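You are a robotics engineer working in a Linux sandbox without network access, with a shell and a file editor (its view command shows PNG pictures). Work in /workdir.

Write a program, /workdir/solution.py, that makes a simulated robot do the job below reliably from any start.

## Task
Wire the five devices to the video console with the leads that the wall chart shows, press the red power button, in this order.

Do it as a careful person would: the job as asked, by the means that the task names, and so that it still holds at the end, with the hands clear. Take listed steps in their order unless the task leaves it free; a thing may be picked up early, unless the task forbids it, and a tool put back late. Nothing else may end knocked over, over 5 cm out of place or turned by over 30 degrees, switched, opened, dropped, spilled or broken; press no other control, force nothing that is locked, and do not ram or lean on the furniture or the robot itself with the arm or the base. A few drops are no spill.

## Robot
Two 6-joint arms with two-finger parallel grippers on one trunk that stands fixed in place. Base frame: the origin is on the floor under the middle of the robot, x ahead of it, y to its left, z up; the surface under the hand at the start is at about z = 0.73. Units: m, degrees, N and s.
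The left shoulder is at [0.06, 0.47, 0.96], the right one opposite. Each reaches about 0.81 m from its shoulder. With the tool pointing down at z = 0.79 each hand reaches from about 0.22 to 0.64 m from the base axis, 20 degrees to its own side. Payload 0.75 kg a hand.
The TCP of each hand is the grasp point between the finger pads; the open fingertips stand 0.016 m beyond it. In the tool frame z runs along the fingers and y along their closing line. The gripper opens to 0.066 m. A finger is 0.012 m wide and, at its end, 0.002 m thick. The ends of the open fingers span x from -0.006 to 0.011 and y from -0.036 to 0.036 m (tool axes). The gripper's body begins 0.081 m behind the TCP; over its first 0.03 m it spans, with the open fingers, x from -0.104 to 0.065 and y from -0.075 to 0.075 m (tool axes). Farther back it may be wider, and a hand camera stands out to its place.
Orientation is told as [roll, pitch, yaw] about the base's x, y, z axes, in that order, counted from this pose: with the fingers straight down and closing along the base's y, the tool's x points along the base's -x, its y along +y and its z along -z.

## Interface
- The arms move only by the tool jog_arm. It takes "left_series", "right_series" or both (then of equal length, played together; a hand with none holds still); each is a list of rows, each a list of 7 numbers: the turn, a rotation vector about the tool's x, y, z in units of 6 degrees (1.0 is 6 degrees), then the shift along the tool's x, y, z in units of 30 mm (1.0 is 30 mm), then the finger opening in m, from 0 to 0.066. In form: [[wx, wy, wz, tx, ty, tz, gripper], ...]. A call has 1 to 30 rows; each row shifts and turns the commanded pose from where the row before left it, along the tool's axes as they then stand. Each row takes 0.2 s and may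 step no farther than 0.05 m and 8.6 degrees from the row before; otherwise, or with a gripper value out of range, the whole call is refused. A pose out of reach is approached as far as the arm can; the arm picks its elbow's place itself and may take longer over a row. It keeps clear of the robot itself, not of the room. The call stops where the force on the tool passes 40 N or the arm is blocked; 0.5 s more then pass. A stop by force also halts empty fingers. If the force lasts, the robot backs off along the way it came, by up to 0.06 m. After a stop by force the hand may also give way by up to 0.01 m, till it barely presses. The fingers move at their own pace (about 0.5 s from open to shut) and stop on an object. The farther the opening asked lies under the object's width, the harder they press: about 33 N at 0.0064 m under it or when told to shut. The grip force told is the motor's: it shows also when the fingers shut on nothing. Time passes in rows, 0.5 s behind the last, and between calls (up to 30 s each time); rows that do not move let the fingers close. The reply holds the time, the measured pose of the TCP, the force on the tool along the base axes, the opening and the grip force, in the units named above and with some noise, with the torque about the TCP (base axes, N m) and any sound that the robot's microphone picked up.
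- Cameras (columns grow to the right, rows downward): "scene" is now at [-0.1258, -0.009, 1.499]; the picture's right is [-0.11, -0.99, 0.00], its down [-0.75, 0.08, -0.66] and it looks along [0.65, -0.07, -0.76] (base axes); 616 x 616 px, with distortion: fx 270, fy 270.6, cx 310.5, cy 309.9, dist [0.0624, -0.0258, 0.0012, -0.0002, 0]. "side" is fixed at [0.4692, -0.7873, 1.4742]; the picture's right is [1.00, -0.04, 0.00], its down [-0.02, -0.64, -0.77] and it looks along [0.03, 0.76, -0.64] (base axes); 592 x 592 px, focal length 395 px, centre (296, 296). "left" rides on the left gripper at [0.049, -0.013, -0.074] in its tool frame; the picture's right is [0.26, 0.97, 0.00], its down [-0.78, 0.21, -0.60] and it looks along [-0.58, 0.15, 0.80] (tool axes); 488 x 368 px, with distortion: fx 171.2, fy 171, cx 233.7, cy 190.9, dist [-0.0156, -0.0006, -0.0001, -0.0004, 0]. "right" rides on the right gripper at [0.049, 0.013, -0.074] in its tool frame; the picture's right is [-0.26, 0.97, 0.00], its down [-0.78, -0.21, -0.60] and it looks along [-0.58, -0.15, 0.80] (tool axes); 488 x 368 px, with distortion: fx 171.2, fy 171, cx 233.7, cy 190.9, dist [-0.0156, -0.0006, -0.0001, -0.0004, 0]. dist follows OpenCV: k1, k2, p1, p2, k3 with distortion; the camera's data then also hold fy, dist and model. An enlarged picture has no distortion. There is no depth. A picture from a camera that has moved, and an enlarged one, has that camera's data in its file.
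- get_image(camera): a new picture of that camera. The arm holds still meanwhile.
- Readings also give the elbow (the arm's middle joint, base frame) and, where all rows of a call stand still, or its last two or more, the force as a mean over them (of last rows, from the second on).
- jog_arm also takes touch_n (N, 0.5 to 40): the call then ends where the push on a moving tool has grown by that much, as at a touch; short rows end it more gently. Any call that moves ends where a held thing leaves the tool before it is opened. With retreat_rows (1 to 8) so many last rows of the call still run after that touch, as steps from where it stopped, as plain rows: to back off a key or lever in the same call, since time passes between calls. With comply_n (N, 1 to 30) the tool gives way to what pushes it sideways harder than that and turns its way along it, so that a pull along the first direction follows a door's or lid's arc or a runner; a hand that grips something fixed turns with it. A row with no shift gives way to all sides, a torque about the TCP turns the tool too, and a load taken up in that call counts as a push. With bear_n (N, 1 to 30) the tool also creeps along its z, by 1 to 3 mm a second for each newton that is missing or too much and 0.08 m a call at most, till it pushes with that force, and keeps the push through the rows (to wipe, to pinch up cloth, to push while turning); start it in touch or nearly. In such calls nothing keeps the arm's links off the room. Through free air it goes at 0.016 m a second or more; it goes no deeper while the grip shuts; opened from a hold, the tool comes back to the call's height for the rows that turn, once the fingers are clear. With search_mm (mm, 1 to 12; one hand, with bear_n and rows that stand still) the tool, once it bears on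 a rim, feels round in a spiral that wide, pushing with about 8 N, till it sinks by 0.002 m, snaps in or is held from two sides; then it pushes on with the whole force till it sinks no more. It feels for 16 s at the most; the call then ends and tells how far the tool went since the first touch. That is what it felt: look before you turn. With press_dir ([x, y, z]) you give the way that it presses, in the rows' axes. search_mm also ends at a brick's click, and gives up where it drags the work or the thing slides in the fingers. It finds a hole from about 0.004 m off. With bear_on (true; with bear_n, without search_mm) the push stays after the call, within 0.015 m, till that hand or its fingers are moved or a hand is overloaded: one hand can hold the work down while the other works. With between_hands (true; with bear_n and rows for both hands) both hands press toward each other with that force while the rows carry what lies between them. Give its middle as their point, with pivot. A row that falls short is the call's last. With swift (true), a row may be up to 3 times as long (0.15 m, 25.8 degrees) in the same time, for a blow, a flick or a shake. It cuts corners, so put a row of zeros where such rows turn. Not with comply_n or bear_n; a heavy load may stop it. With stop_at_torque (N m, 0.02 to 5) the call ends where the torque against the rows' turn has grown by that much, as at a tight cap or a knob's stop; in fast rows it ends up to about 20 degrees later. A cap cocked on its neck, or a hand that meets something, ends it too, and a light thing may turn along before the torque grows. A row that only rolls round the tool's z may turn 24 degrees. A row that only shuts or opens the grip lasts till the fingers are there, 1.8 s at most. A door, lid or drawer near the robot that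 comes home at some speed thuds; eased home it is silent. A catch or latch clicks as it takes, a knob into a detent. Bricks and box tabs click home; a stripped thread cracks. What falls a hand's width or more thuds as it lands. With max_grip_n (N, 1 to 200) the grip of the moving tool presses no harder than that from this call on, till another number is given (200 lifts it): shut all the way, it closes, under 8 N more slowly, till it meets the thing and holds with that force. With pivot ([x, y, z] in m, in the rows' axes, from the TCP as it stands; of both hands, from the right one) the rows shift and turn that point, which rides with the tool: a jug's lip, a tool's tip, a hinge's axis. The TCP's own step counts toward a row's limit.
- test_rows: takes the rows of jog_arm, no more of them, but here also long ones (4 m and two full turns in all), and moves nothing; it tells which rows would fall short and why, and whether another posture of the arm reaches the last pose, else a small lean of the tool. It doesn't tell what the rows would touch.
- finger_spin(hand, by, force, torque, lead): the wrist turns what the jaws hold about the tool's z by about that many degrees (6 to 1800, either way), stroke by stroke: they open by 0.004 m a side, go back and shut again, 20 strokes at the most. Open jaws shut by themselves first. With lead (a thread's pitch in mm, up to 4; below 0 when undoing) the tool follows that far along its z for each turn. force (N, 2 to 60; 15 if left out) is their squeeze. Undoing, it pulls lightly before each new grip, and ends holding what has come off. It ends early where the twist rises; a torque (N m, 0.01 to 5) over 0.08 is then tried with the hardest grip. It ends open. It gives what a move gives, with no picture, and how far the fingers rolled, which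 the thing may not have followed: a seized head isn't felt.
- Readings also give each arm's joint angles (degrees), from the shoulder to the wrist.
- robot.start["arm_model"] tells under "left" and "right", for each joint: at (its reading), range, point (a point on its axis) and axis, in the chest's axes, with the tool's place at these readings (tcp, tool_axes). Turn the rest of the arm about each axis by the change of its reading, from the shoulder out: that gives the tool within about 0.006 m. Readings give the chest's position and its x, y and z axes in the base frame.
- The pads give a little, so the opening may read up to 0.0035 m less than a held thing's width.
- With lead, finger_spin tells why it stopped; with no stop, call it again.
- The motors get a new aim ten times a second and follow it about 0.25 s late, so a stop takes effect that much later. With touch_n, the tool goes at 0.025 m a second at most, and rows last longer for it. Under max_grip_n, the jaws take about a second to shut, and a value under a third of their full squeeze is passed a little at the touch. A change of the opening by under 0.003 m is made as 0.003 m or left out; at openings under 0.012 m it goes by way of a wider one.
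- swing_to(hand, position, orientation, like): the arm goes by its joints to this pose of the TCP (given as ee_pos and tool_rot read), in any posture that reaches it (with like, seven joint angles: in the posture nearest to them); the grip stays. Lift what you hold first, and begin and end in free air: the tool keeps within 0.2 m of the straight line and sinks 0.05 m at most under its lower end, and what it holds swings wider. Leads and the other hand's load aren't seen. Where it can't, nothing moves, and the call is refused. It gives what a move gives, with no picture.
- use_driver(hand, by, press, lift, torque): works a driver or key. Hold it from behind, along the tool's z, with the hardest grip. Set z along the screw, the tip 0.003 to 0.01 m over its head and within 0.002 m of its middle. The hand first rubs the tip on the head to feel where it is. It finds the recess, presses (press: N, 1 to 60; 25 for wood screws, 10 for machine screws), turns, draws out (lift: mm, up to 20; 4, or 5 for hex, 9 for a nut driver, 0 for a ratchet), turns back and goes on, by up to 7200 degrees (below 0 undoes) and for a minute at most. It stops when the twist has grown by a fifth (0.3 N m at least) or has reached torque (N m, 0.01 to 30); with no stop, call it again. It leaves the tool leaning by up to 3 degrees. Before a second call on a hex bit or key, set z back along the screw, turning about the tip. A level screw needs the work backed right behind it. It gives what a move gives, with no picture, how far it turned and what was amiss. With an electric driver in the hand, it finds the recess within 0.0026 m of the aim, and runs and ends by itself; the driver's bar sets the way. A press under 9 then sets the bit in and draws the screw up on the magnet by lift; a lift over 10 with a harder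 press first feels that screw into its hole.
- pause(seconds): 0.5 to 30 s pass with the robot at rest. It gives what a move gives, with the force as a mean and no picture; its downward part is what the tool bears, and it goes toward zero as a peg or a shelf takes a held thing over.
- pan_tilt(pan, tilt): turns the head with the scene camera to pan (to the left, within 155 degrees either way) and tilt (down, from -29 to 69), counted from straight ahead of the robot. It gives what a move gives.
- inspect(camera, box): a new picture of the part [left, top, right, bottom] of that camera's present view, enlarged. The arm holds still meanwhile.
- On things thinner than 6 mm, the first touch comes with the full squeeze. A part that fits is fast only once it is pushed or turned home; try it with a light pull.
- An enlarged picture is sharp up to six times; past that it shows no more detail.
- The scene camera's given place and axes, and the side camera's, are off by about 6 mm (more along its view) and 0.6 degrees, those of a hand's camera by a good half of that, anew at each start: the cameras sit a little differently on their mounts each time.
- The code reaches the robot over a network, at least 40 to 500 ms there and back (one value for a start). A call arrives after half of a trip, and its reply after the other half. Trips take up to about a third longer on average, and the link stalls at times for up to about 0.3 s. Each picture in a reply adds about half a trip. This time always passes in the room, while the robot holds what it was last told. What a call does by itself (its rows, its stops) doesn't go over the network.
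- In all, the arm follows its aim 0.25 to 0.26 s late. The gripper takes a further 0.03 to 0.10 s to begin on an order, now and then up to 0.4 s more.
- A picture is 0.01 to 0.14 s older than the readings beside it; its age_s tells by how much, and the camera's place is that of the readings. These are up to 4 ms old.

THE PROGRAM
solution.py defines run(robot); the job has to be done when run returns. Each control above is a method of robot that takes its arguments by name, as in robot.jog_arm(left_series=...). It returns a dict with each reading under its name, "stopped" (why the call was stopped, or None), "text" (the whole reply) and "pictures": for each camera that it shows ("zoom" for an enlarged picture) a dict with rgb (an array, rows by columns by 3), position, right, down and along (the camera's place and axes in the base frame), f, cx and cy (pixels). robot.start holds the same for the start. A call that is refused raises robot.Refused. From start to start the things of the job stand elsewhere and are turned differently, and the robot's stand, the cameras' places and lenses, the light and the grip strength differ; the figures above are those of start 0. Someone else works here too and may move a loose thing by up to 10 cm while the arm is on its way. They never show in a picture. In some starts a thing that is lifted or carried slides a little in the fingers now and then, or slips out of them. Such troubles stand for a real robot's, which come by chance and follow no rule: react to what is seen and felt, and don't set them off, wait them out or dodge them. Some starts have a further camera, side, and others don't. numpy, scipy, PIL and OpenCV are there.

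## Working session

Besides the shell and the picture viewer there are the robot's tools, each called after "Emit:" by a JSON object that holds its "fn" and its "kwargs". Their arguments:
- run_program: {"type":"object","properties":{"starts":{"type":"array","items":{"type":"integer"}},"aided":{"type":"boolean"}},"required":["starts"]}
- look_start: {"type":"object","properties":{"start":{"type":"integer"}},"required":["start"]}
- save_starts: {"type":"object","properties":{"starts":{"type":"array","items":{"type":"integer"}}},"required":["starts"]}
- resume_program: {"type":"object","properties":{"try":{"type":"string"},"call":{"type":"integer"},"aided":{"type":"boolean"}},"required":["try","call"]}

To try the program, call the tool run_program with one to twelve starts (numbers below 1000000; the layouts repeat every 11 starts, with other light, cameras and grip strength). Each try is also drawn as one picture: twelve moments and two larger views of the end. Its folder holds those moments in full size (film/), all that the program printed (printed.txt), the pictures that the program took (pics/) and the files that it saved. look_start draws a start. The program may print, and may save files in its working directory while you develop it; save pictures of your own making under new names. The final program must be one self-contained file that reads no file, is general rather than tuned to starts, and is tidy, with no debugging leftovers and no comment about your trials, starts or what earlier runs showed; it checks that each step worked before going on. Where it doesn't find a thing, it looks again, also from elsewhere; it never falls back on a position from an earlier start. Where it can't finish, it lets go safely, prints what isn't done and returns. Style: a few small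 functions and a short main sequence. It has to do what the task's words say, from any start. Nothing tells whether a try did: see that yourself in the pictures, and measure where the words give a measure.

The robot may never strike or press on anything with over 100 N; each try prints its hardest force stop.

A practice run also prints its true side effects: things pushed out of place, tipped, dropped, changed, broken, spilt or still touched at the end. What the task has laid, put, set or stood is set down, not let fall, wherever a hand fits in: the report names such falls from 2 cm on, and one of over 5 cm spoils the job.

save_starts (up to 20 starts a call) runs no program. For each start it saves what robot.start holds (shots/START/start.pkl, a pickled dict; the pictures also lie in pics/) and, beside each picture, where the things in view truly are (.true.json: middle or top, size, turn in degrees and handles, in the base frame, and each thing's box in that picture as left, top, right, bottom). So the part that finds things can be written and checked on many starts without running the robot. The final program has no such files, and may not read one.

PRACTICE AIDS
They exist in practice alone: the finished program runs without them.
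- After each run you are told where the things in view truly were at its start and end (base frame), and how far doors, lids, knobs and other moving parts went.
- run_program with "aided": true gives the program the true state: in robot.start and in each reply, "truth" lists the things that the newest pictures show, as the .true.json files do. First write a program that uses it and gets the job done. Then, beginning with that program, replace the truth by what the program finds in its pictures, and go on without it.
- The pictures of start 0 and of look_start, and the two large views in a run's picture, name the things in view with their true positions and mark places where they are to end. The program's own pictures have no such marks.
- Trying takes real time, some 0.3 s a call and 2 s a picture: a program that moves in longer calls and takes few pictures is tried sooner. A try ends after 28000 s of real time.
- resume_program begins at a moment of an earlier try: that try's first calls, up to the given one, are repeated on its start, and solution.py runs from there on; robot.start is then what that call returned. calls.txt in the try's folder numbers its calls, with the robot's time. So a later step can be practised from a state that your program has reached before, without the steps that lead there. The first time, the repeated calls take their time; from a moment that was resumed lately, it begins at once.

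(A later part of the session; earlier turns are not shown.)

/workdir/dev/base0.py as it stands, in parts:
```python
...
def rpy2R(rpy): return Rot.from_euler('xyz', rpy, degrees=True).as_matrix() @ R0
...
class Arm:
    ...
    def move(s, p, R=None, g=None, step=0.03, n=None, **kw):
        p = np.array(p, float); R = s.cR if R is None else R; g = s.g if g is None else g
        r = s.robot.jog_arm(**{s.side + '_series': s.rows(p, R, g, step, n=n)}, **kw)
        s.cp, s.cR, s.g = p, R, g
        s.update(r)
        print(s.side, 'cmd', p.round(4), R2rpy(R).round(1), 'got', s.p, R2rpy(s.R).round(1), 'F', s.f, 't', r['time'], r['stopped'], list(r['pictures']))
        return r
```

Emit:
{"fn": "run_program", "kwargs": {"starts": [0]}}

```text
start 0: the program ran to its end; ended at 25 s after 27 calls; force stops 1, the hardest at 51 N; side effects: none; picture: runs/002_start0/film.png
truly, at the start (base frame, m): yellow lead middle [0.317, -0.094, 0.732]; yellow plug middle [0.415, -0.008, 0.736], turned -64.0 degrees; yellow plug middle [0.446, -0.073, 0.736], turned -64.0 degrees; red lead middle [0.35, 0.24, 0.732]; red plug middle [0.462, 0.307, 0.735], turned -75.0 degrees; red plug middle [0.48, 0.237, 0.735], turned -75.0 degrees; green lead middle [0.345, 0.039, 0.732]; green plug middle [0.437, 0.134, 0.736], turned -59.0 degrees; green plug middle [0.473, 0.072, 0.736], turned -59.0 degrees; blue lead middle [0.295, -0.353, 0.732]; blue plug middle [0.398, -0.274, 0.735], turned -68.0 degrees; blue plug middle [0.424, -0.34, 0.735], turned -68.0 degrees; white lead middle [0.289, -0.223, 0.732]; white plug middle [0.382, -0.133, 0.735], turned -62.0 degrees; white plug middle [0.416, -0.196, 0.735], turned -62.0 degrees; red power button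 middle [0.591, -0.063, 0.789], slid to -0.0 (shut 0.0, open 0.003)
truly, at the end (base frame, m): yellow lead middle [0.317, -0.094, 0.732]; yellow plug middle [0.415, -0.008, 0.736], turned -64.0 degrees; yellow plug middle [0.446, -0.073, 0.736], turned -64.0 degrees; red lead middle [0.35, 0.24, 0.732]; red plug middle [0.462, 0.307, 0.735], turned -75.0 degrees; red plug middle [0.48, 0.237, 0.735], turned -75.0 degrees; green lead middle [0.345, 0.039, 0.732]; green plug middle [0.437, 0.134, 0.736], turned -59.0 degrees; green plug middle [0.473, 0.072, 0.736], turned -59.0 degrees; blue lead middle [0.295, -0.353, 0.732]; blue plug middle [0.398, -0.274, 0.735], turned -68.0 degrees; blue plug middle [0.424, -0.34, 0.735], turned -68.0 degrees; white lead middle [0.289, -0.223, 0.732]; white plug middle [0.382, -0.133, 0.735], turned -62.0 degrees; white plug middle [0.416, -0.196, 0.735], turned -62.0 degrees; red power button middle [0.591, -0.063, 0.789], slid to -0.0 (shut 0.0, open 0.003)
truly, parts that move: red power button slides from 0 (shut) to 3 (open) mm: -0 at the start, -0 to -0 on the way, -0 at the end
f its own {'position': array([-1.2160e-01,  1.0000e-04,  1.5049e+00]), 'right': array([ 8.e-04, -1.e+00,  0.e+00]), 'down': array([-7.076e-01, -5.000e-04, -7.066e-01]), 'along': array([ 7.066e-01,  5.000e-04, -7.076e-01]), 'f': 1669.4, 'cx': 126.8, 'cy': 184.9, 'age_s': 0.043, 'rgb': (616, 616, 3)}
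6.20 times; it has an f, cx and cy of its own {'position': array([-1.2160e-01,  1.0000e-04,  1.5049e+00]), 'right': array([ 8.e-04, -1.e+00,  0.e+00]), 'down': array([-7.076e-01, -5.000e-04, -7.066e-01]), 'along': array([ 7.066e-01,  5.000e-04, -7.076e-01]), 'f': 1673.6, 'cx': -179.6, 'cy': 184.6, 'age_s': 0.031, 'rgb': (616, 616, 3)}
left cmd [0.5  0.22 0.8 ] [0. 0. 0.] got [0.4916 0.2207 0.8055] [-0.1  1.3  2.6] F [-32.2  15.   13.1] t 10.7 None []
2.42 times; it has an f, cx and cy of its own {'position': array([0.4452, 0.2059, 0.8806]), 'right': array([-0.3006,  0.9537,  0.0041]), 'down': array([0.7795, 0.2431, 0.5774]), 'along': array([ 0.5496,  0.1767, -0.8165]), 'f': 414.0, 'cx': 252.9, 'cy': 176.0, 'age_s': 0.032, 'rgb': (372, 488, 3)}
left cmd [0.5 0.1 0.8] [0. 0. 0.] got [0.4891 0.2137 0.799 ] [0.2 1.9 3. ] F [ 1.7 -3.3 -1.4] t 12.0 stopped in row 2 (left hand): the force on the tool passed its limit at 51 N (the readings are from after the stop); the commanded pose is now the measured one []
2.42 times; it has an f, cx and cy of its own {'position': array([0.4432, 0.1988, 0.8744]), 'right': array([-0.3046,  0.9523,  0.0128]), 'down': array([0.7848, 0.2434, 0.57  ]), 'along': array([ 0.5397,  0.1836, -0.8216]), 'f': 414.0, 'cx': 252.9, 'cy': 176.0, 'age_s': 0.051, 'rgb': (372, 488, 3)}
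left cmd [0.5 0.  0.8] [0. 0. 0.] got [0.4977 0.1196 0.8074] [0.1 1.4 3.6] F [-2.1  2.4  0.1] t 13.9 None []
2.42 times; it has an f, cx and cy of its own {'position': array([0.4524, 0.1039, 0.8825]), 'right': array([-0.3156,  0.9488,  0.0081]), 'down': array([0.7763, 0.2532, 0.5773]), 'along': array([ 0.5457,  0.1885, -0.8165]), 'f': 414.0, 'cx': 252.9, 'cy': 176.0, 'age_s': 0.044, 'rgb': (372, 488, 3)}
left cmd [0.3 0.4 1. ] [0. 0. 0.] got [0.2759 0.501  1.0104] [-0.9  1.2  3.9] F [0.4 0.2 0.5] t 18.3 None []
right cmd [ 0.5  -0.28  0.8 ] [0. 0. 0.] got [ 0.4976 -0.2839  0.7985] [ 0.1  0.6 -0.1] F [-1.8 -0.5  0.1] t 21.1 None []
right cmd [ 0.5  -0.18  0.8 ] [0. 0. 0.] got [ 0.499  -0.1825  0.796 ] [-0.1  0.7  0.2] F [-3.2 -2.2  0.6] t 23.0 None []
right cmd [ 0.5  -0.08  0.8 ] [0. 0. 0.] got [ 0.5006 -0.0817  0.7946] [-0.5  0.7  0.3] F [-3.7 -3.8  0.2] t 24.9 None []
```

```bash
cd /workdir; ls -R runs/002_start0; cat runs/002_start0/calls.txt | cut -c1-200; head -30 runs/002_start0/printed.txt | cut -c1-300
```

```text
runs/002_start0:
calls.txt
film
film.png
pics
printed.txt
solution.py

runs/002_start0/film:
00_0s.png
01_5s.png
02_5s.png
03_7s.png
04_7s.png
05_12s.png
06_12s.png
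07_18s.png
08_18s.png
09_23s.png
10_23s.png
11_25s.png

runs/002_start0/pics:
000_left.json
000_left.png
000_right.json
000_right.png
000_scene.json
000_scene.png
000_side.json
000_side.png
005_scene.json
005_scene.png
006_zoom.json
006_zoom.png
007_zoom.json
007_zoom.png
008_zoom.json
008_zoom.png
009_zoom.json
009_zoom.png
011_left.json
011_left.png
012_zoom.json
012_zoom.png
015_left.json
015_left.png
016_zoom.json
016_zoom.png
018_left.json
018_left.png
019_zoom.json
019_zoom.png
023_right.json
023_right.png
024_zoom.json
024_zoom.png
026_right.json
026_right.png
027_zoom.json
027_zoom.png
030_right.json
030_right.png
031_zoom.json
031_zoom.png
1 3.0 s jog_arm
2 5.2 s jog_arm
3 6.4 s pan_tilt
4 6.6 s get_image
5 6.8 s inspect
6 7.0 s inspect
7 7.2 s inspect
8 7.4 s inspect
9 10.7 s jog_arm
10 10.9 s get_image
11 11.1 s inspect
12 12.0 s jog_arm
13 12.2 s get_image
14 12.3 s inspect
15 13.9 s jog_arm
16 14.0 s get_image
17 14.2 s inspect
18 18.3 s jog_arm
19 21.1 s jog_arm
20 21.3 s get_image
21 21.5 s inspect
22 23.0 s jog_arm
23 23.2 s get_image
24 23.4 s inspect
25 24.9 s jog_arm
26 25.0 s get_image
27 25.2 s inspect
left cmd [0.3 0.4 1. ] [0. 0. 0.] got [0.2999 0.3994 0.9985] [-0.5  0.5  0.2] F [ 1.1 -0.8  1. ] t 3.0 None []
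time: 3.0
left_ee_pos: [0.2999, 0.3994, 0.9985]
left_tool_rot: [-0.5, 0.5, 0.2]
left_force: [1.1, -0.8, 1.0]
left_ft_torque: [0.03, 0.05, -0.01]
left_grip_width: 0.0659
left_grip_force: 0.1
left_joint angles: [15.9, -19.1, 0.0, 121.5, 0.6, 77.9, 15.9]
left_elbow: [0.0199, 0.4809, 1.263]
right_ee_pos: [0.3603, -0.2111, 1.0483]
right_tool_rot: [-0.8, 0.9, 0.1]
right_force: [0.0, -0.4, 0.8]
right_ft_torque: [0.01, 0.04, 0.03]
right_grip_width: 0.0659
right_grip_force: 0.0
right_joint angles: [40.7, 8.0, 0.0, 82.3, 0.0, 91.0, 40.5]
right_elbow: [0.1359, -0.4039, 1.2488]
left joints allow a turn about the tool's z of: [190.0, -160.0]
chest position: [-0.0001, 0.0, 0.9599]
chest axes: [[1.0, 0.0, 0.0], [0.0, 1.0, 0.0], [0.0, 0.0, 1.0]]
head pan, tilt: [-6.3, 49.1]
right cmd [ 0.3  -0.42  1.  ] [0. 0. 0.] got [ 0.3018 -0.4188  0.9992] [0.2 0.3 0. ] F [1.5 0.2 1.1] t 5.2 None []
time: 6.4
left_ee_pos: [0.2993, 0.3997, 0.9981]
left_tool_rot: [-0.5, 0.5, 0.1]
left_force: [0.8, -0.9, 0.9]
left_ft_torque: [0.0, 0.04, 0.04]
left_grip_width: 0.0659
left_grip_force: 0.0
```

View /workdir/runs/002_start0/film.png

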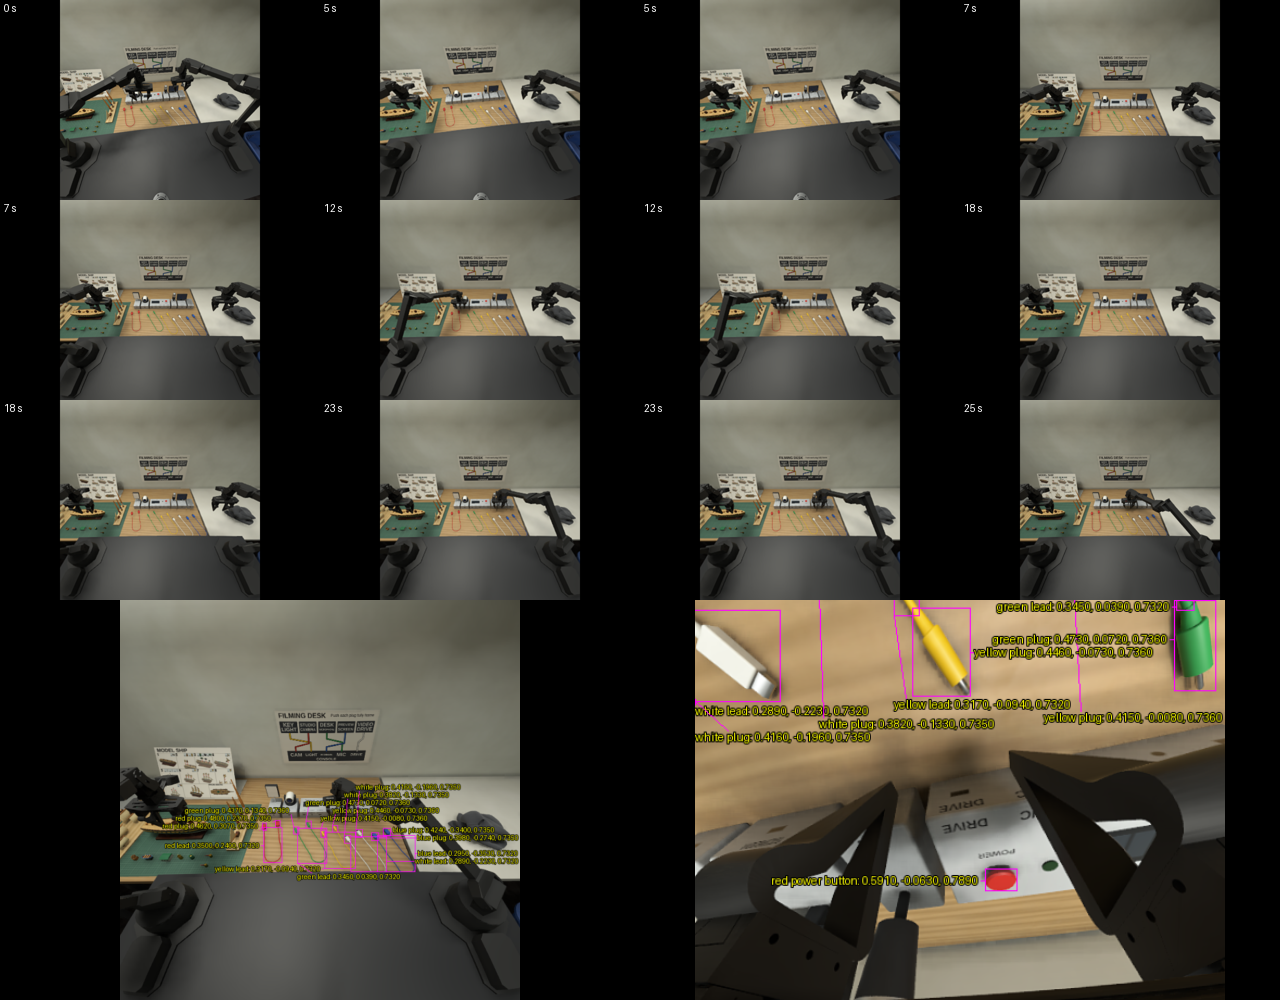

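```bash
cd /workdir; cat > dev/mont.py <<'EOF'
import cv2, sys, numpy as np
def mont(files, out, cols=3, scale=1.0, label=True):
    ims=[]
    for f in files:
        im = cv2.imread(f) if isinstance(f,str) else f
        if scale!=1: im=cv2.resize(im,None,fx=scale,fy=scale,interpolation=cv2.INTER_AREA if scale<1 else cv2.INTER_CUBIC)
        if label and isinstance(f,str): cv2.putText(im,f.split('/')[-1][:-4],(3,14),0,0.5,(0,255,255),1)
        ims.append(im)
    h=max(i.shape[0] for i in ims); w=max(i.shape[1] for i in ims)
    rows=(len(ims)+cols-1)//cols
    M=np.zeros((rows*h,cols*w,3),np.uint8)
    for k,i in enumerate(ims):
        M[k//cols*h:k//cols*h+i.shape[0],k%cols*w:k%cols*w+i.shape[1]]=i
    cv2.imwrite(out,M)
if __name__=='__main__':
    mont(sys.argv[4:],sys.argv[1],int(sys.argv[2]),float(sys.argv[3]))
EOF
P=runs/002_start0/pics; python3 dev/mont.py tmp/a.png 2 1 $P/00[6789]_zoom.png;  python3 dev/mont.py tmp/b.png 4 1 $P/01[1-9]*.png $P/02*.png $P/03*.png
```

```text
(no output)
```

View /workdir/tmp/a.png

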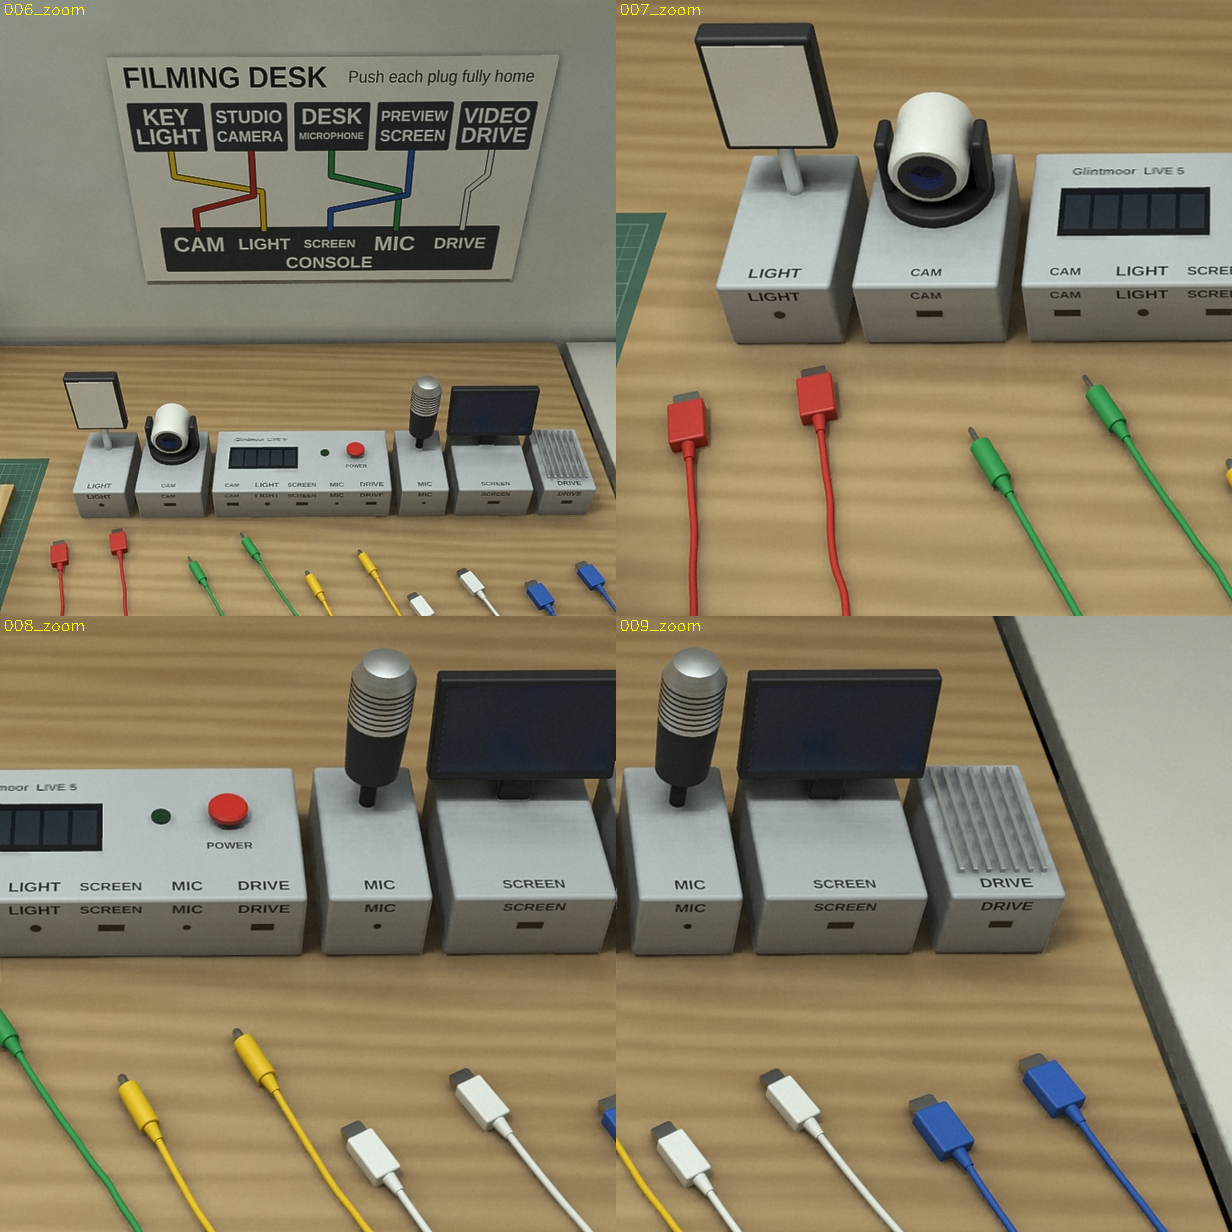

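View /workdir/tmp/b.png

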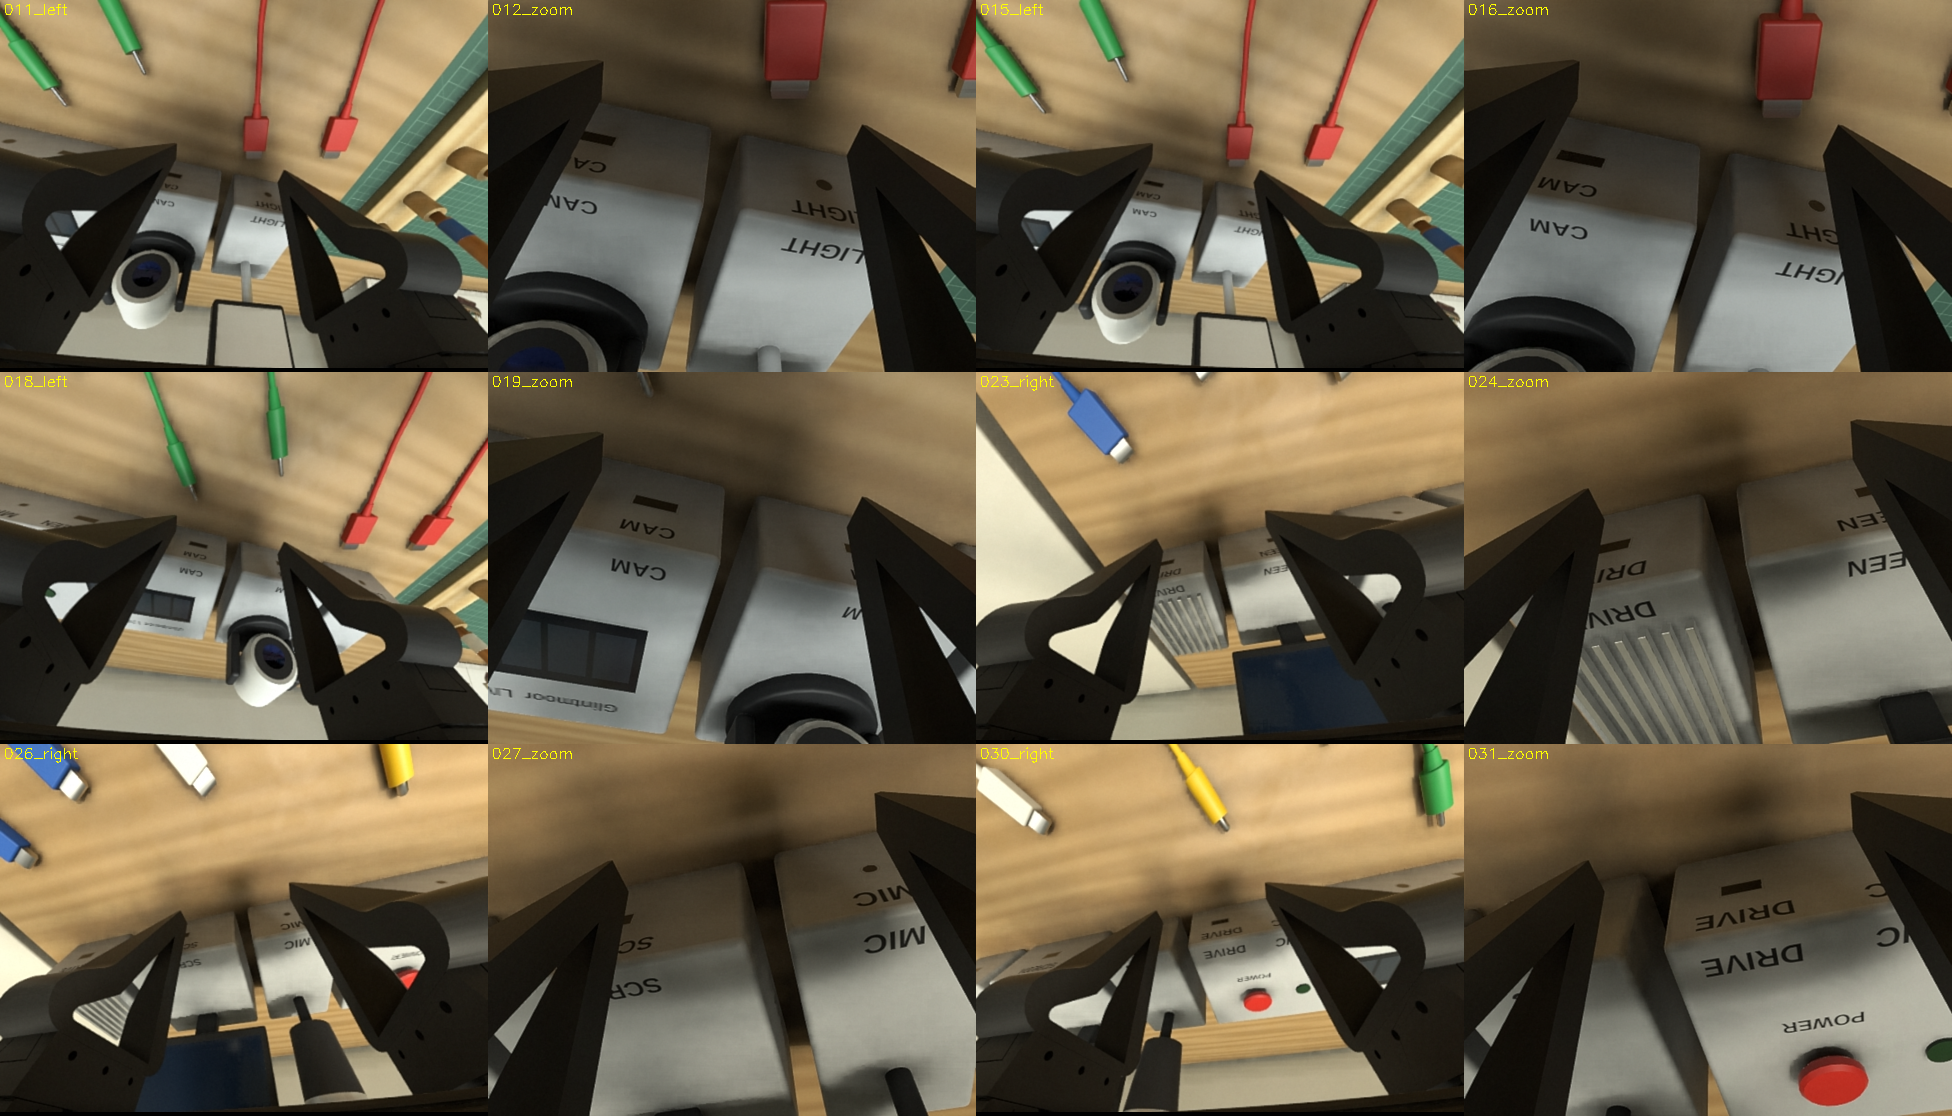

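```bash
cd /workdir; cat > dev/geo.py <<'EOF'
import numpy as np, cv2, json
def load(f):
    f=f[:-4] if f.endswith('.png') else f
    c=json.load(open(f+'.json')); c={k:(np.array(v) if isinstance(v,list) else v) for k,v in c.items()}
    c['rgb']=cv2.imread(f+'.png')[:,:,::-1].copy(); return c
def KD(c): return np.array([[c['f'],0,c['cx']],[0,c.get('fy',c['f']),c['cy']],[0,0,1.]]), np.array(c.get('dist',np.zeros(5)),float)
def axes(c):
    A=np.array([c['right'],c['down'],c['along']]).T
    u,_,v=np.linalg.svd(A); return u@v
def proj(c,P):
    P=np.atleast_2d(P); Q=(P-c['position'])@axes(c); K,D=KD(c)
    return cv2.projectPoints(Q,np.zeros(3),np.zeros(3),K,D)[0][:,0]
def rays(c,uv):
    K,D=KD(c); n=cv2.undistortPoints(np.atleast_2d(uv).astype(float)[:,None],K,D)[:,0]
    return np.c_[n,np.ones(len(n))]@axes(c).T
def hit(c,uv,ax,val):
    d=rays(c,uv); t=(val-c['position'][ax])/d[:,ax]; return c['position']+d*t[:,None]
EOF
python3 - <<'EOF'
import sys; sys.path.insert(0,'dev')
from geo import *
np.set_printoptions(precision=4,suppress=True)
P='runs/002_start0/pics/'
a,b,c=[load(P+f'00{i}_zoom') for i in (7,8,9)]
print('red',hit(a,[[687-616,423],[817-616,397]],2,0.7385))
print('green',hit(a,[[990-616,460],[1106-616,407]],2,0.737))
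print('yellow',hit(b,[[139,1107-616],[254,1060-616]],2,0.737))
print('blue',hit(c,[[943-616,1130-616],[1053-616,1087-616]],2,0.7385))
print('button',hit(b,[[228,806-616]],2,0.791))
print('bottom',hit(a,[[735-616,342],[845-616,342],[866-616,342],[1003-616,342],[1028-616,342]],2,0.73))
print('bottom',hit(b,[[303,955-616],[321,954-616],[423,954-616],[447,954-616],[603,953-616]],2,0.73))
print('bottom',hit(c,[[935-616,952-616],[1043-616,952-616]],2,0.73))
X=hit(b,[[303,955-616]],2,0.73)[0,0]
print('sock',hit(a,[[780-616,315],[930-616,314],[1067-616,313],[1143-616,312]],0,X))
print('sock',hit(b,[[36,928-616],[111,928-616],[187,927-616],[262,927-616],[377,926-616],[530,925-616]],0,X))
print('sock',hit(c,[[1000-616,924-616]],0,X))
print('top',hit(b,[[305,900-616],[322,900-616],[431,899-616]],0,X))
print('back',hit(b,[[293,769-616]],2,0.782))
print('light',hit(a,[[700-616,25],[812-616,25],[712-616,148]],0,0.59))
print('stand edge',hit(load(P+'005_scene'),[[300,415]],2,0.83))
EOF
```

```text
red [[0.4526 0.3106 0.7385]
 [0.4711 0.2402 0.7385]]
green [[0.4284 0.1365 0.737 ]
 [0.4652 0.0739 0.737 ]]
yellow [[ 0.4075 -0.0062  0.737 ]
 [ 0.4392 -0.0711  0.737 ]]
blue [[ 0.3921 -0.2735  0.7385]
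 [ 0.4203 -0.3403  0.7385]]
button [[ 0.587  -0.0603  0.791 ]]
bottom [[0.5189 0.2992 0.73  ]
 [0.519  0.2334 0.73  ]
 [0.519  0.2208 0.73  ]
 [0.519  0.1389 0.73  ]
 [0.5191 0.1239 0.73  ]]
bottom [[ 0.5215 -0.1052  0.73  ]
 [ 0.5223 -0.1161  0.73  ]
 [ 0.5223 -0.1774  0.73  ]
 [ 0.5223 -0.1918  0.73  ]
 [ 0.5232 -0.2857  0.73  ]]
bottom [[ 0.524  -0.2986  0.73  ]
 [ 0.5241 -0.3634  0.73  ]]
sock [[0.5215 0.2686 0.7518]
 [0.5215 0.1799 0.7528]
 [0.5215 0.0991 0.7538]
 [0.5215 0.0543 0.7547]]
sock [[ 0.5215  0.0542  0.7547]
 [ 0.5215  0.0099  0.7547]
 [ 0.5215 -0.0349  0.7557]
 [ 0.5215 -0.0791  0.7557]
 [ 0.5215 -0.1469  0.7567]
 [ 0.5215 -0.2368  0.7577]]
sock [[ 0.5215 -0.3302  0.7587]]
top [[ 0.5215 -0.1027  0.7797]
 [ 0.5215 -0.1125  0.7797]
 [ 0.5215 -0.1756  0.7806]]
back [[ 0.6285 -0.103   0.782 ]]
light [[0.59   0.2942 0.9162]
 [0.59   0.2326 0.9162]
 [0.59   0.3082 0.8226]]
stand edge [[0.1778 0.0268 0.83  ]]
```

```bash
cd /workdir; cat dev/base0.py > solution.py; cat >> solution.py <<'EOF'
def proj(c,P):
    A=np.array([c['right'],c['down'],c['along']]); q=A@(np.array(P)-c['position']); return c['f']*q[0]/q[2]+c['cx'], c['f']*q[1]/q[2]+c['cy']
def zoom(robot,cam,c,P,half):
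    u,v=proj(c,P); return robot.inspect(camera=cam, box=[int(u-half),int(v-half),int(u+half),int(v+half)])
def run(robot):
    L, R = Arm(robot, 'left'), Arm(robot, 'right')
    R.move([0.30, -0.42, 1.0], rpy2R([0,0,0]))
    side=robot.start['pictures']['side']
    P=np.array([0.48,0.237,0.735]); O=rpy2R([0,-30,15]); z=O[:,2]
    L.move(P-z*0.015+[0,0,0.12], O)
    robot.get_image(camera='left')
    L.move(P-z*0.015+[0,0,0.04], O, g=0.045)
    robot.get_image(camera='left')
    r=L.move(P-z*0.015+[0,0,0.015], O)
    robot.inspect(camera='left', box=[150,90,310,210])
    r=L.move(P-z*0.015+[0,0,-0.015], O, touch_n=4); print(r['text'])
    robot.inspect(camera='left', box=[150,90,310,210])
    zoom(robot,'side',side,P,50)
    L.cp=L.p.copy(); L.cR=L.R.copy()
    r=L.move(L.cp+[0,0,0.002], L.cR)
    r=L.move(L.cp, g=0, n=3); print(r['text'])
    robot.inspect(camera='left', box=[150,90,310,210])
    r=L.move(L.cp+[0,0,0.03]); 
    robot.get_image(camera='left')
    robot.inspect(camera='left', box=[150,90,310,210])
    zoom(robot,'side',side,L.p,50)
    O=rpy2R([0,-30,0])
    r=L.move(np.array([0.485,0.178,0.757])-O[:,2]*0.012, O)
    robot.get_image(camera='left')
    robot.inspect(camera='left', box=[150,90,310,210])
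    robot.inspect(camera='left', box=[190,120,270,180])
    zoom(robot,'side',side,L.p,50)
    zoom(robot,'scene',robot.start['pictures']['scene'],L.p,50)
EOF
```

```text
(no output)
```

Emit:
{"fn": "run_program", "kwargs": {"starts": [0]}}

```text
start 0: the program ran to its end; ended at 16 s after 23 calls; force stops 0; side effects: live red lead b is still touched; picture: runs/003_start0/film.png
truly, at the start (base frame, m): yellow lead middle [0.317, -0.094, 0.732]; yellow plug middle [0.415, -0.008, 0.736], turned -64.0 degrees; yellow plug middle [0.446, -0.073, 0.736], turned -64.0 degrees; red lead middle [0.35, 0.24, 0.732]; red plug middle [0.462, 0.307, 0.735], turned -75.0 degrees; red plug middle [0.48, 0.237, 0.735], turned -75.0 degrees; green lead middle [0.345, 0.039, 0.732]; green plug middle [0.437, 0.134, 0.736], turned -59.0 degrees; green plug middle [0.473, 0.072, 0.736], turned -59.0 degrees; blue lead middle [0.295, -0.353, 0.732]; blue plug middle [0.398, -0.274, 0.735], turned -68.0 degrees; blue plug middle [0.424, -0.34, 0.735], turned -68.0 degrees; white lead middle [0.289, -0.223, 0.732]; white plug middle [0.382, -0.133, 0.735], turned -62.0 degrees; white plug middle [0.416, -0.196, 0.735], turned -62.0 degrees; red power button middle [0.591, -0.063, 0.789], slid to -0.0 (shut 0.0, open 0.003)
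truly, at the end (base frame, m): yellow lead middle [0.317, -0.094, 0.732]; yellow plug middle [0.415, -0.008, 0.736], turned -64.0 degrees; yellow plug middle [0.446, -0.073, 0.736], turned -64.0 degrees; red lead middle [0.355, 0.227, 0.737]; red plug middle [0.462, 0.307, 0.735], turned -75.0 degrees; red plug middle [0.492, 0.174, 0.756], turned -96.0 degrees; green lead middle [0.345, 0.039, 0.732]; green plug middle [0.437, 0.134, 0.736], turned -59.0 degrees; green plug middle [0.473, 0.072, 0.736], turned -59.0 degrees; blue lead middle [0.295, -0.353, 0.732]; blue plug middle [0.398, -0.274, 0.735], turned -68.0 degrees; blue plug middle [0.424, -0.34, 0.735], turned -68.0 degrees; white lead middle [0.289, -0.223, 0.732]; white plug middle [0.382, -0.133, 0.735], turned -62.0 degrees; white plug middle [0.416, -0.196, 0.735], turned -62.0 degrees; red power button middle [0.591, -0.063, 0.789], slid to -0.0 (shut 0.0, open 0.003)
truly, parts that move: red power button slides from 0 (shut) to 3 (open) mm: -0 at the start, -0 to -0 on the way, -0 at the end
 5.4] t 9.4 stopped in row 2 (left hand): the force on the tool changed by as much as was asked; the commanded pose now lies on the row's line, as far along as the tool got []
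time: 9.4
left_ee_pos: [0.4712, 0.2322, 0.7489]
left_tool_rot: [-0.4, -29.8, 15.4]
left_force: [-1.3, 0.7, 5.4]
left_ft_torque: [-0.12, -0.05, -0.04]
left_grip_width: 0.0448
left_grip_force: 0.1
left_joint angles: [39.8, 37.5, 0.0, 105.5, -54.0, 29.9, 101.2]
left_elbow: [0.237, 0.3229, 1.1619]
right_ee_pos: [0.2996, -0.4155, 0.9984]
right_tool_rot: [0.3, 0.3, 0.0]
right_force: [1.1, -0.1, -0.1]
right_ft_torque: [-0.03, 0.01, 0.01]
right_grip_width: 0.0659
right_grip_force: 0.1
right_joint angles: [12.5, -20.0, 0.0, 122.3, 0.3, 77.9, 12.4]
right_elbow: [0.0151, -0.4799, 1.262]
left joints allow a turn about the tool's z of: [270.0, -70.0]
chest position: [-0.0002, 0.0, 0.9599]
chest axes: [[1.0, 0.0, 0.0001], [0.0, 1.0, 0.0], [-0.0001, 0.0, 1.0]]
head pan, tilt: [-6.3, 49.1]
stopped in row 2 (left hand): the force on the tool changed by as much as was asked; the commanded pose now lies on the row's line, as far along as the tool got
left cmd [0.4712 0.2322 0.7509] [ -0.4 -29.8  15.4] got [0.4712 0.2323 0.749 ] [ -0.4 -29.6  15.4] F [1.2 0.8 1.9] t 10.6 None []
left cmd [0.4712 0.2322 0.7509] [ -0.4 -29.8  15.4] got [0.4705 0.2324 0.7489] [ -0.1 -29.4  15.4] F [-0.7  0.7 -0.6] t 12.1 None []
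time: 12.1
left_ee_pos: [0.4705, 0.2324, 0.7489]
left_tool_rot: [-0.1, -29.4, 15.4]
left_force: [-0.7, 0.7, -0.6]
left_mean force: [-0.13, 0.15, 0.53]
left_ft_torque: [-0.04, 0.03, 0.02]
left_grip_width: 0.0189
left_grip_force: 32.8
left_joint angles: [39.8, 37.5, 0.0, 105.3, -52.9, 30.2, 100.2]
left_elbow: [0.236, 0.3231, 1.1619]
right_ee_pos: [0.2995, -0.4155, 0.9983]
right_tool_rot: [0.3, 0.3, 0.0]
right_force: [0.2, 0.5, -0.1]
right_mean force: [0.45, 0.02, 0.5]
right_ft_torque: [-0.02, 0.01, -0.01]
right_grip_width: 0.0659
right_grip_force: 0.1
right_joint angles: [12.5, -20.0, 0.0, 122.3, 0.3, 77.9, 12.4]
right_elbow: [0.0151, -0.4799, 1.262]
left joints allow a turn about the tool's z of: [270.0, -70.0]
chest position: [-0.0001, 0.0, 0.9599]
chest axes: [[1.0, 0.0, 0.0], [0.0, 1.0, 0.0], [0.0, 0.0, 1.0]]
head pan, tilt: [-6.3, 49.1]
left cmd [0.4712 0.2322 0.7809] [ -0.4 -29.8  15.4] got [0.4712 0.232  0.7731] [  0.2 -29.3  15.1] F [-0.1 -1.6 -1.8] t 13.3 None []
left cmd [0.479  0.178  0.7674] [  0. -30.   0.] got [0.4799 0.1849 0.7692] [  0.1 -29.9   0.5] F [-2.5  1.2  0.7] t 15.1 None []
```

```bash
cd /workdir; P=runs/003_start0/pics; ls $P/*.png | tr '\n' ' '; python3 dev/mont.py tmp/b.png 4 1 $(ls $P/*.png | grep -v 000_ | tail -n 12)
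```

```text
runs/003_start0/pics/000_left.png runs/003_start0/pics/000_right.png runs/003_start0/pics/000_scene.png runs/003_start0/pics/000_side.png runs/003_start0/pics/004_left.png runs/003_start0/pics/006_left.png runs/003_start0/pics/008_zoom.png runs/003_start0/pics/010_zoom.png runs/003_start0/pics/011_zoom.png runs/003_start0/pics/015_zoom.png runs/003_start0/pics/017_left.png runs/003_start0/pics/018_zoom.png runs/003_start0/pics/019_zoom.png runs/003_start0/pics/021_left.png runs/003_start0/pics/022_zoom.png runs/003_start0/pics/023_zoom.png runs/003_start0/pics/024_zoom.png runs/003_start0/pics/026_zoom.png 
```

View /workdir/tmp/b.png

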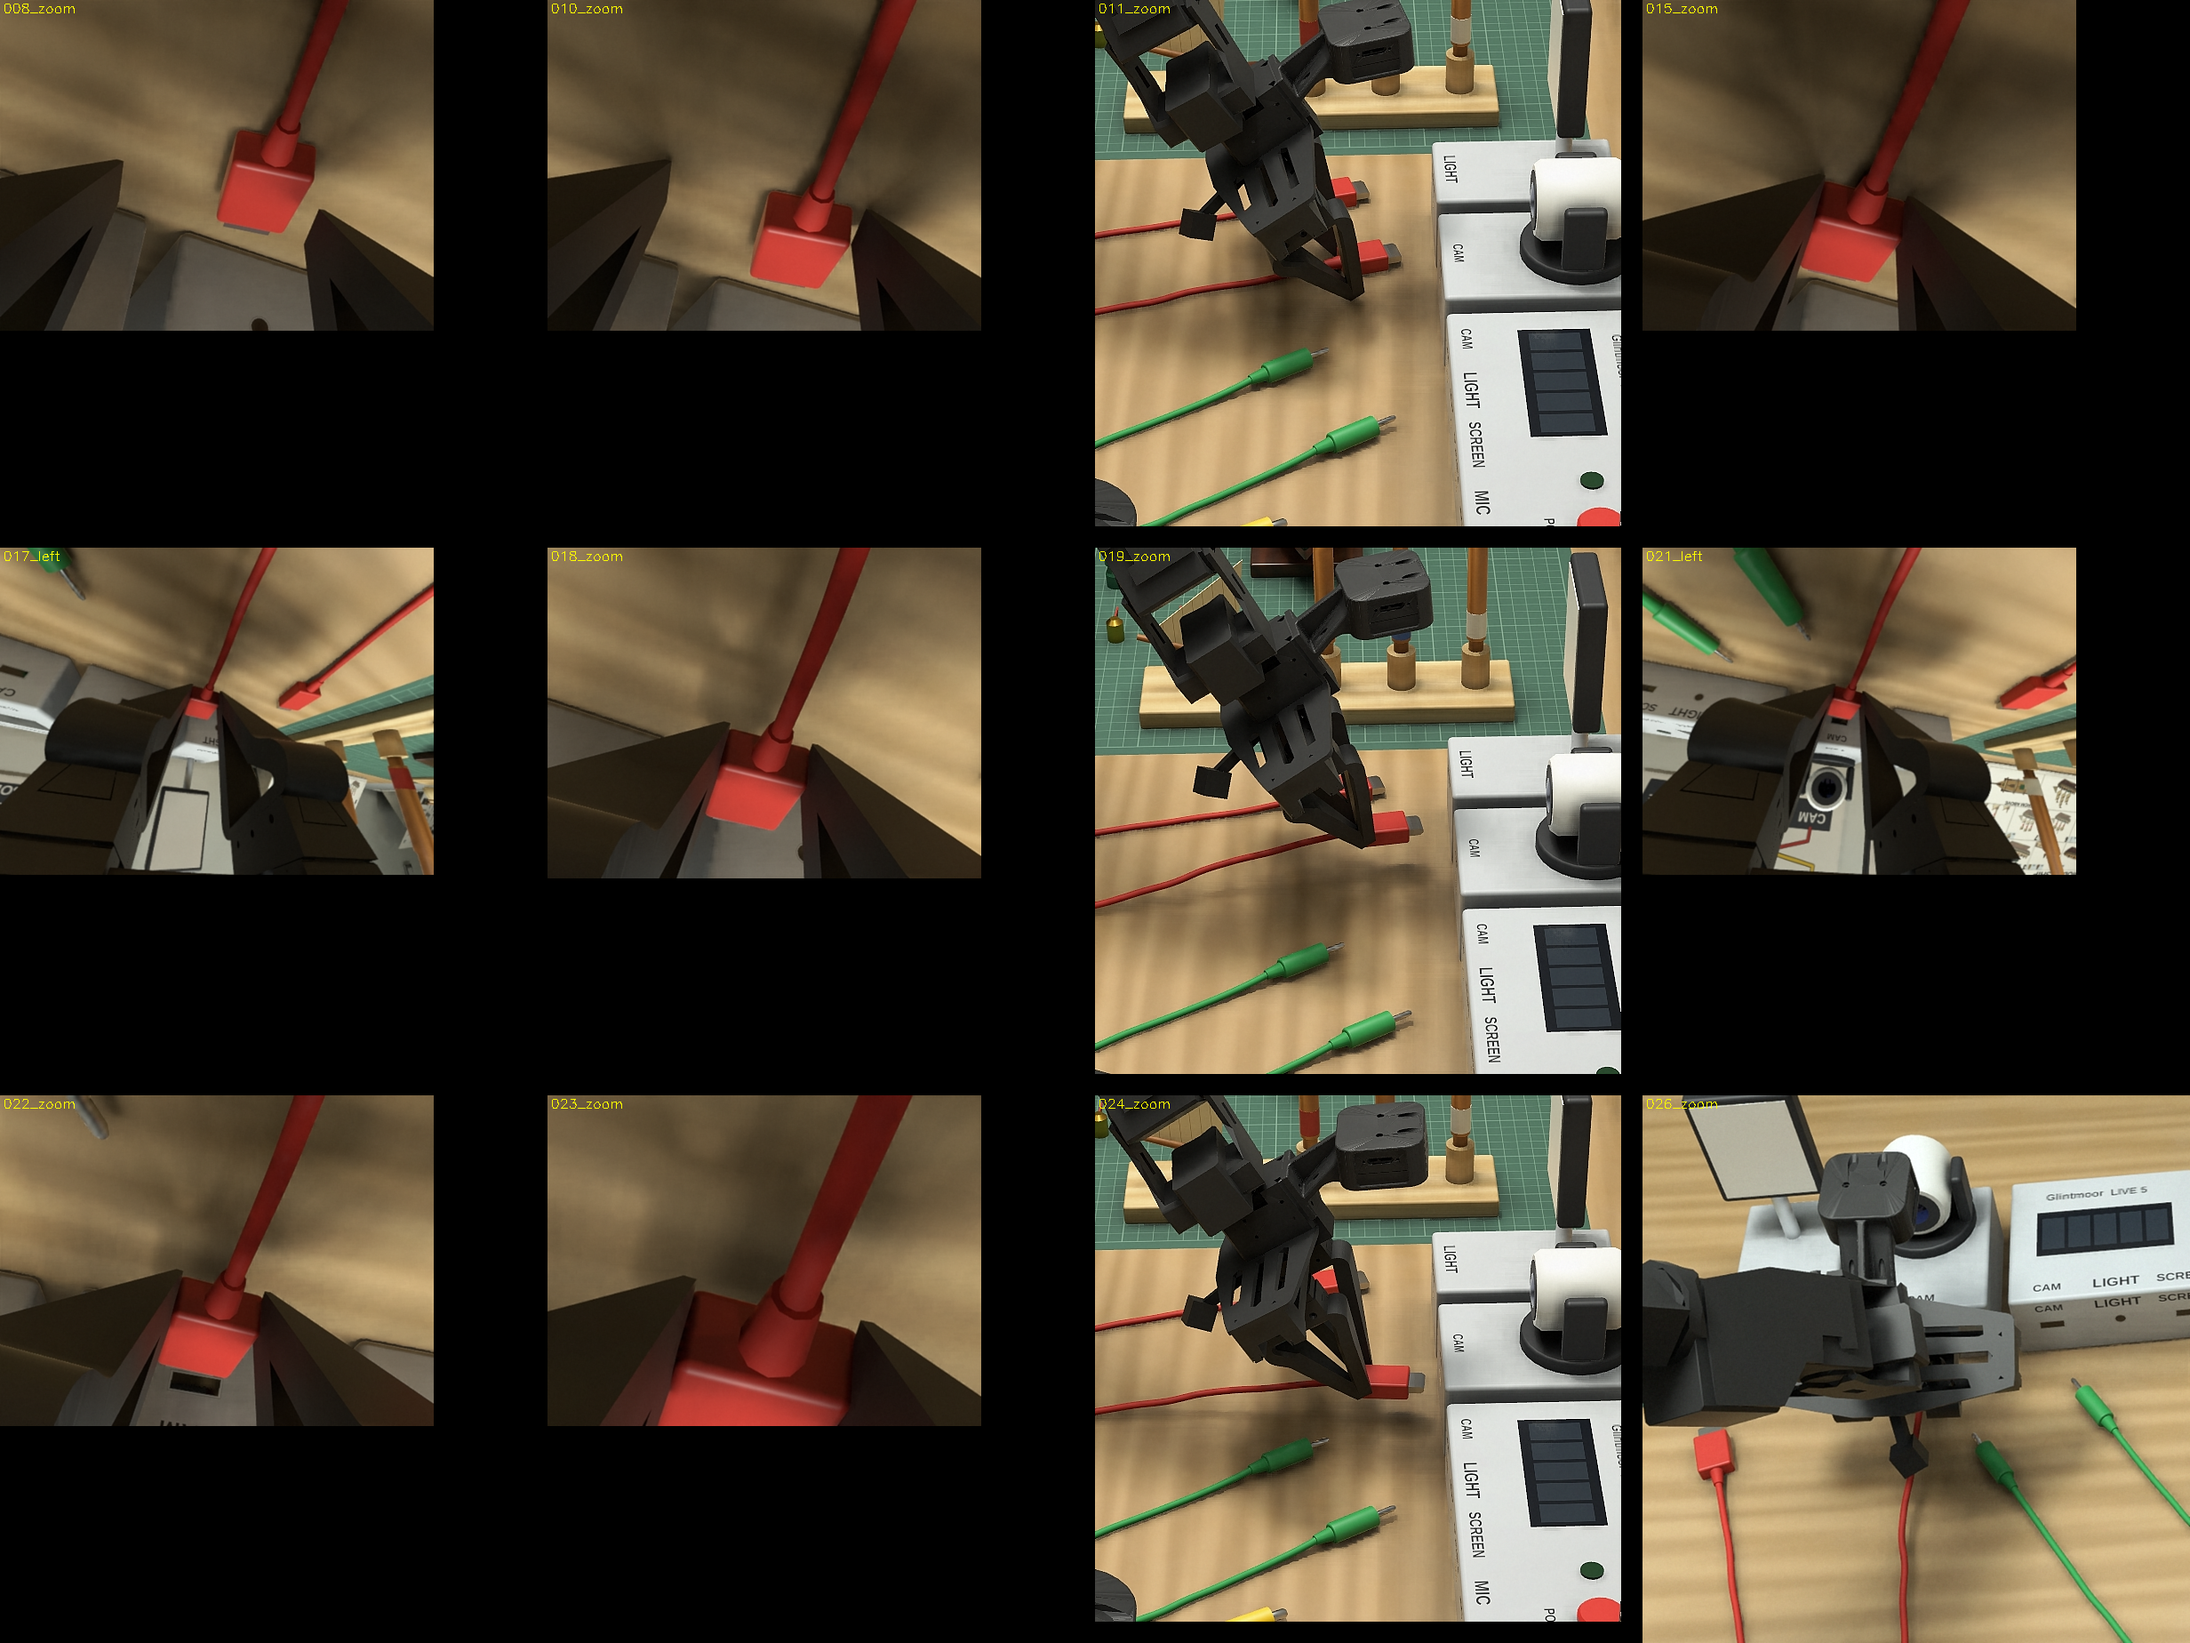

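```bash
cd /workdir; cat dev/base0.py > solution.py; cat >> solution.py <<'EOF'
def proj(c,P):
    A=np.array([c['right'],c['down'],c['along']]); q=A@(np.array(P)-c['position']); return c['f']*q[0]/q[2]+c['cx'], c['f']*q[1]/q[2]+c['cy']
def zoom(robot,cam,c,P,half):
    u,v=proj(c,P); H,W=c['rgb'].shape[:2]; hv=half*H/W
    u=min(max(u,half),W-half); v=min(max(v,hv),H-hv)
    return robot.inspect(camera=cam, box=[int(u-half),int(v-hv),int(u+half),int(v+hv)])
def run(robot):
    L, R = Arm(robot, 'left'), Arm(robot, 'right')
    R.move([0.30, -0.42, 1.0], rpy2R([0,0,0]))
    L.move([0.30, 0.40, 1.0], rpy2R([0,0,0]))
    robot.pan_tilt(pan=0, tilt=50)
    c=robot.get_image(camera='scene')['pictures']['scene']
    for y in (0.2,-0.03,-0.26):
        zoom(robot,'scene',c,[0.52,y,0.74],52)
    def look(A,p,o,pts):
        A.move(p, rpy2R(o))
        c=robot.get_image(camera=A.side)['pictures'][A.side]
        for P,h in pts: zoom(robot,A.side,c,P,h)
    look(L,[0.40,0.20,0.85],[0,-30,0],[([0.527,0.2,0.755],90)])
    look(L,[0.47,0.237,0.785],[0,0,15],[([0.48,0.237,0.735],50)])
    look(L,[0.46,0.14,0.785],[0,0,20],[([0.437,0.134,0.735],60)])
    look(L,[0.44,0.12,0.785],[0,-30,-60],[([0.473,0.072,0.735],55)])
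    look(L,[0.46,0.27,0.785],[0,-30,-75],[([0.48,0.237,0.735],55)])
    look(L,[0.47,0.08,0.785],[0,-35,0],[([0.527,0.099,0.755],45),([0.527,0.054,0.755],45)])
    look(L,[0.40,0.06,0.85],[0,-30,0],[([0.527,0.03,0.755],90)])
    L.move([0.30, 0.40, 1.0], rpy2R([0,0,0]))
    look(R,[0.40,-0.25,0.85],[0,-30,0],[([0.527,-0.24,0.755],90)])
    look(R,[0.44,-0.196,0.785],[0,0,20],[([0.416,-0.196,0.735],60)])
    look(R,[0.46,-0.073,0.785],[0,0,20],[([0.446,-0.073,0.735],60)])
    look(R,[0.45,-0.11,0.785],[0,-30,100],[([0.446,-0.073,0.735],55)])
    look(R,[0.425,-0.23,0.785],[0,-30,110],[([0.416,-0.196,0.735],55)])
    look(R,[0.47,-0.06,0.785],[0,-35,0],[([0.527,-0.035,0.755],45),([0.527,-0.079,0.755],45)])
    look(R,[0.40,-0.08,0.85],[0,-30,0],[([0.527,-0.08,0.755],90)])
EOF
```

```text
(no output)
```

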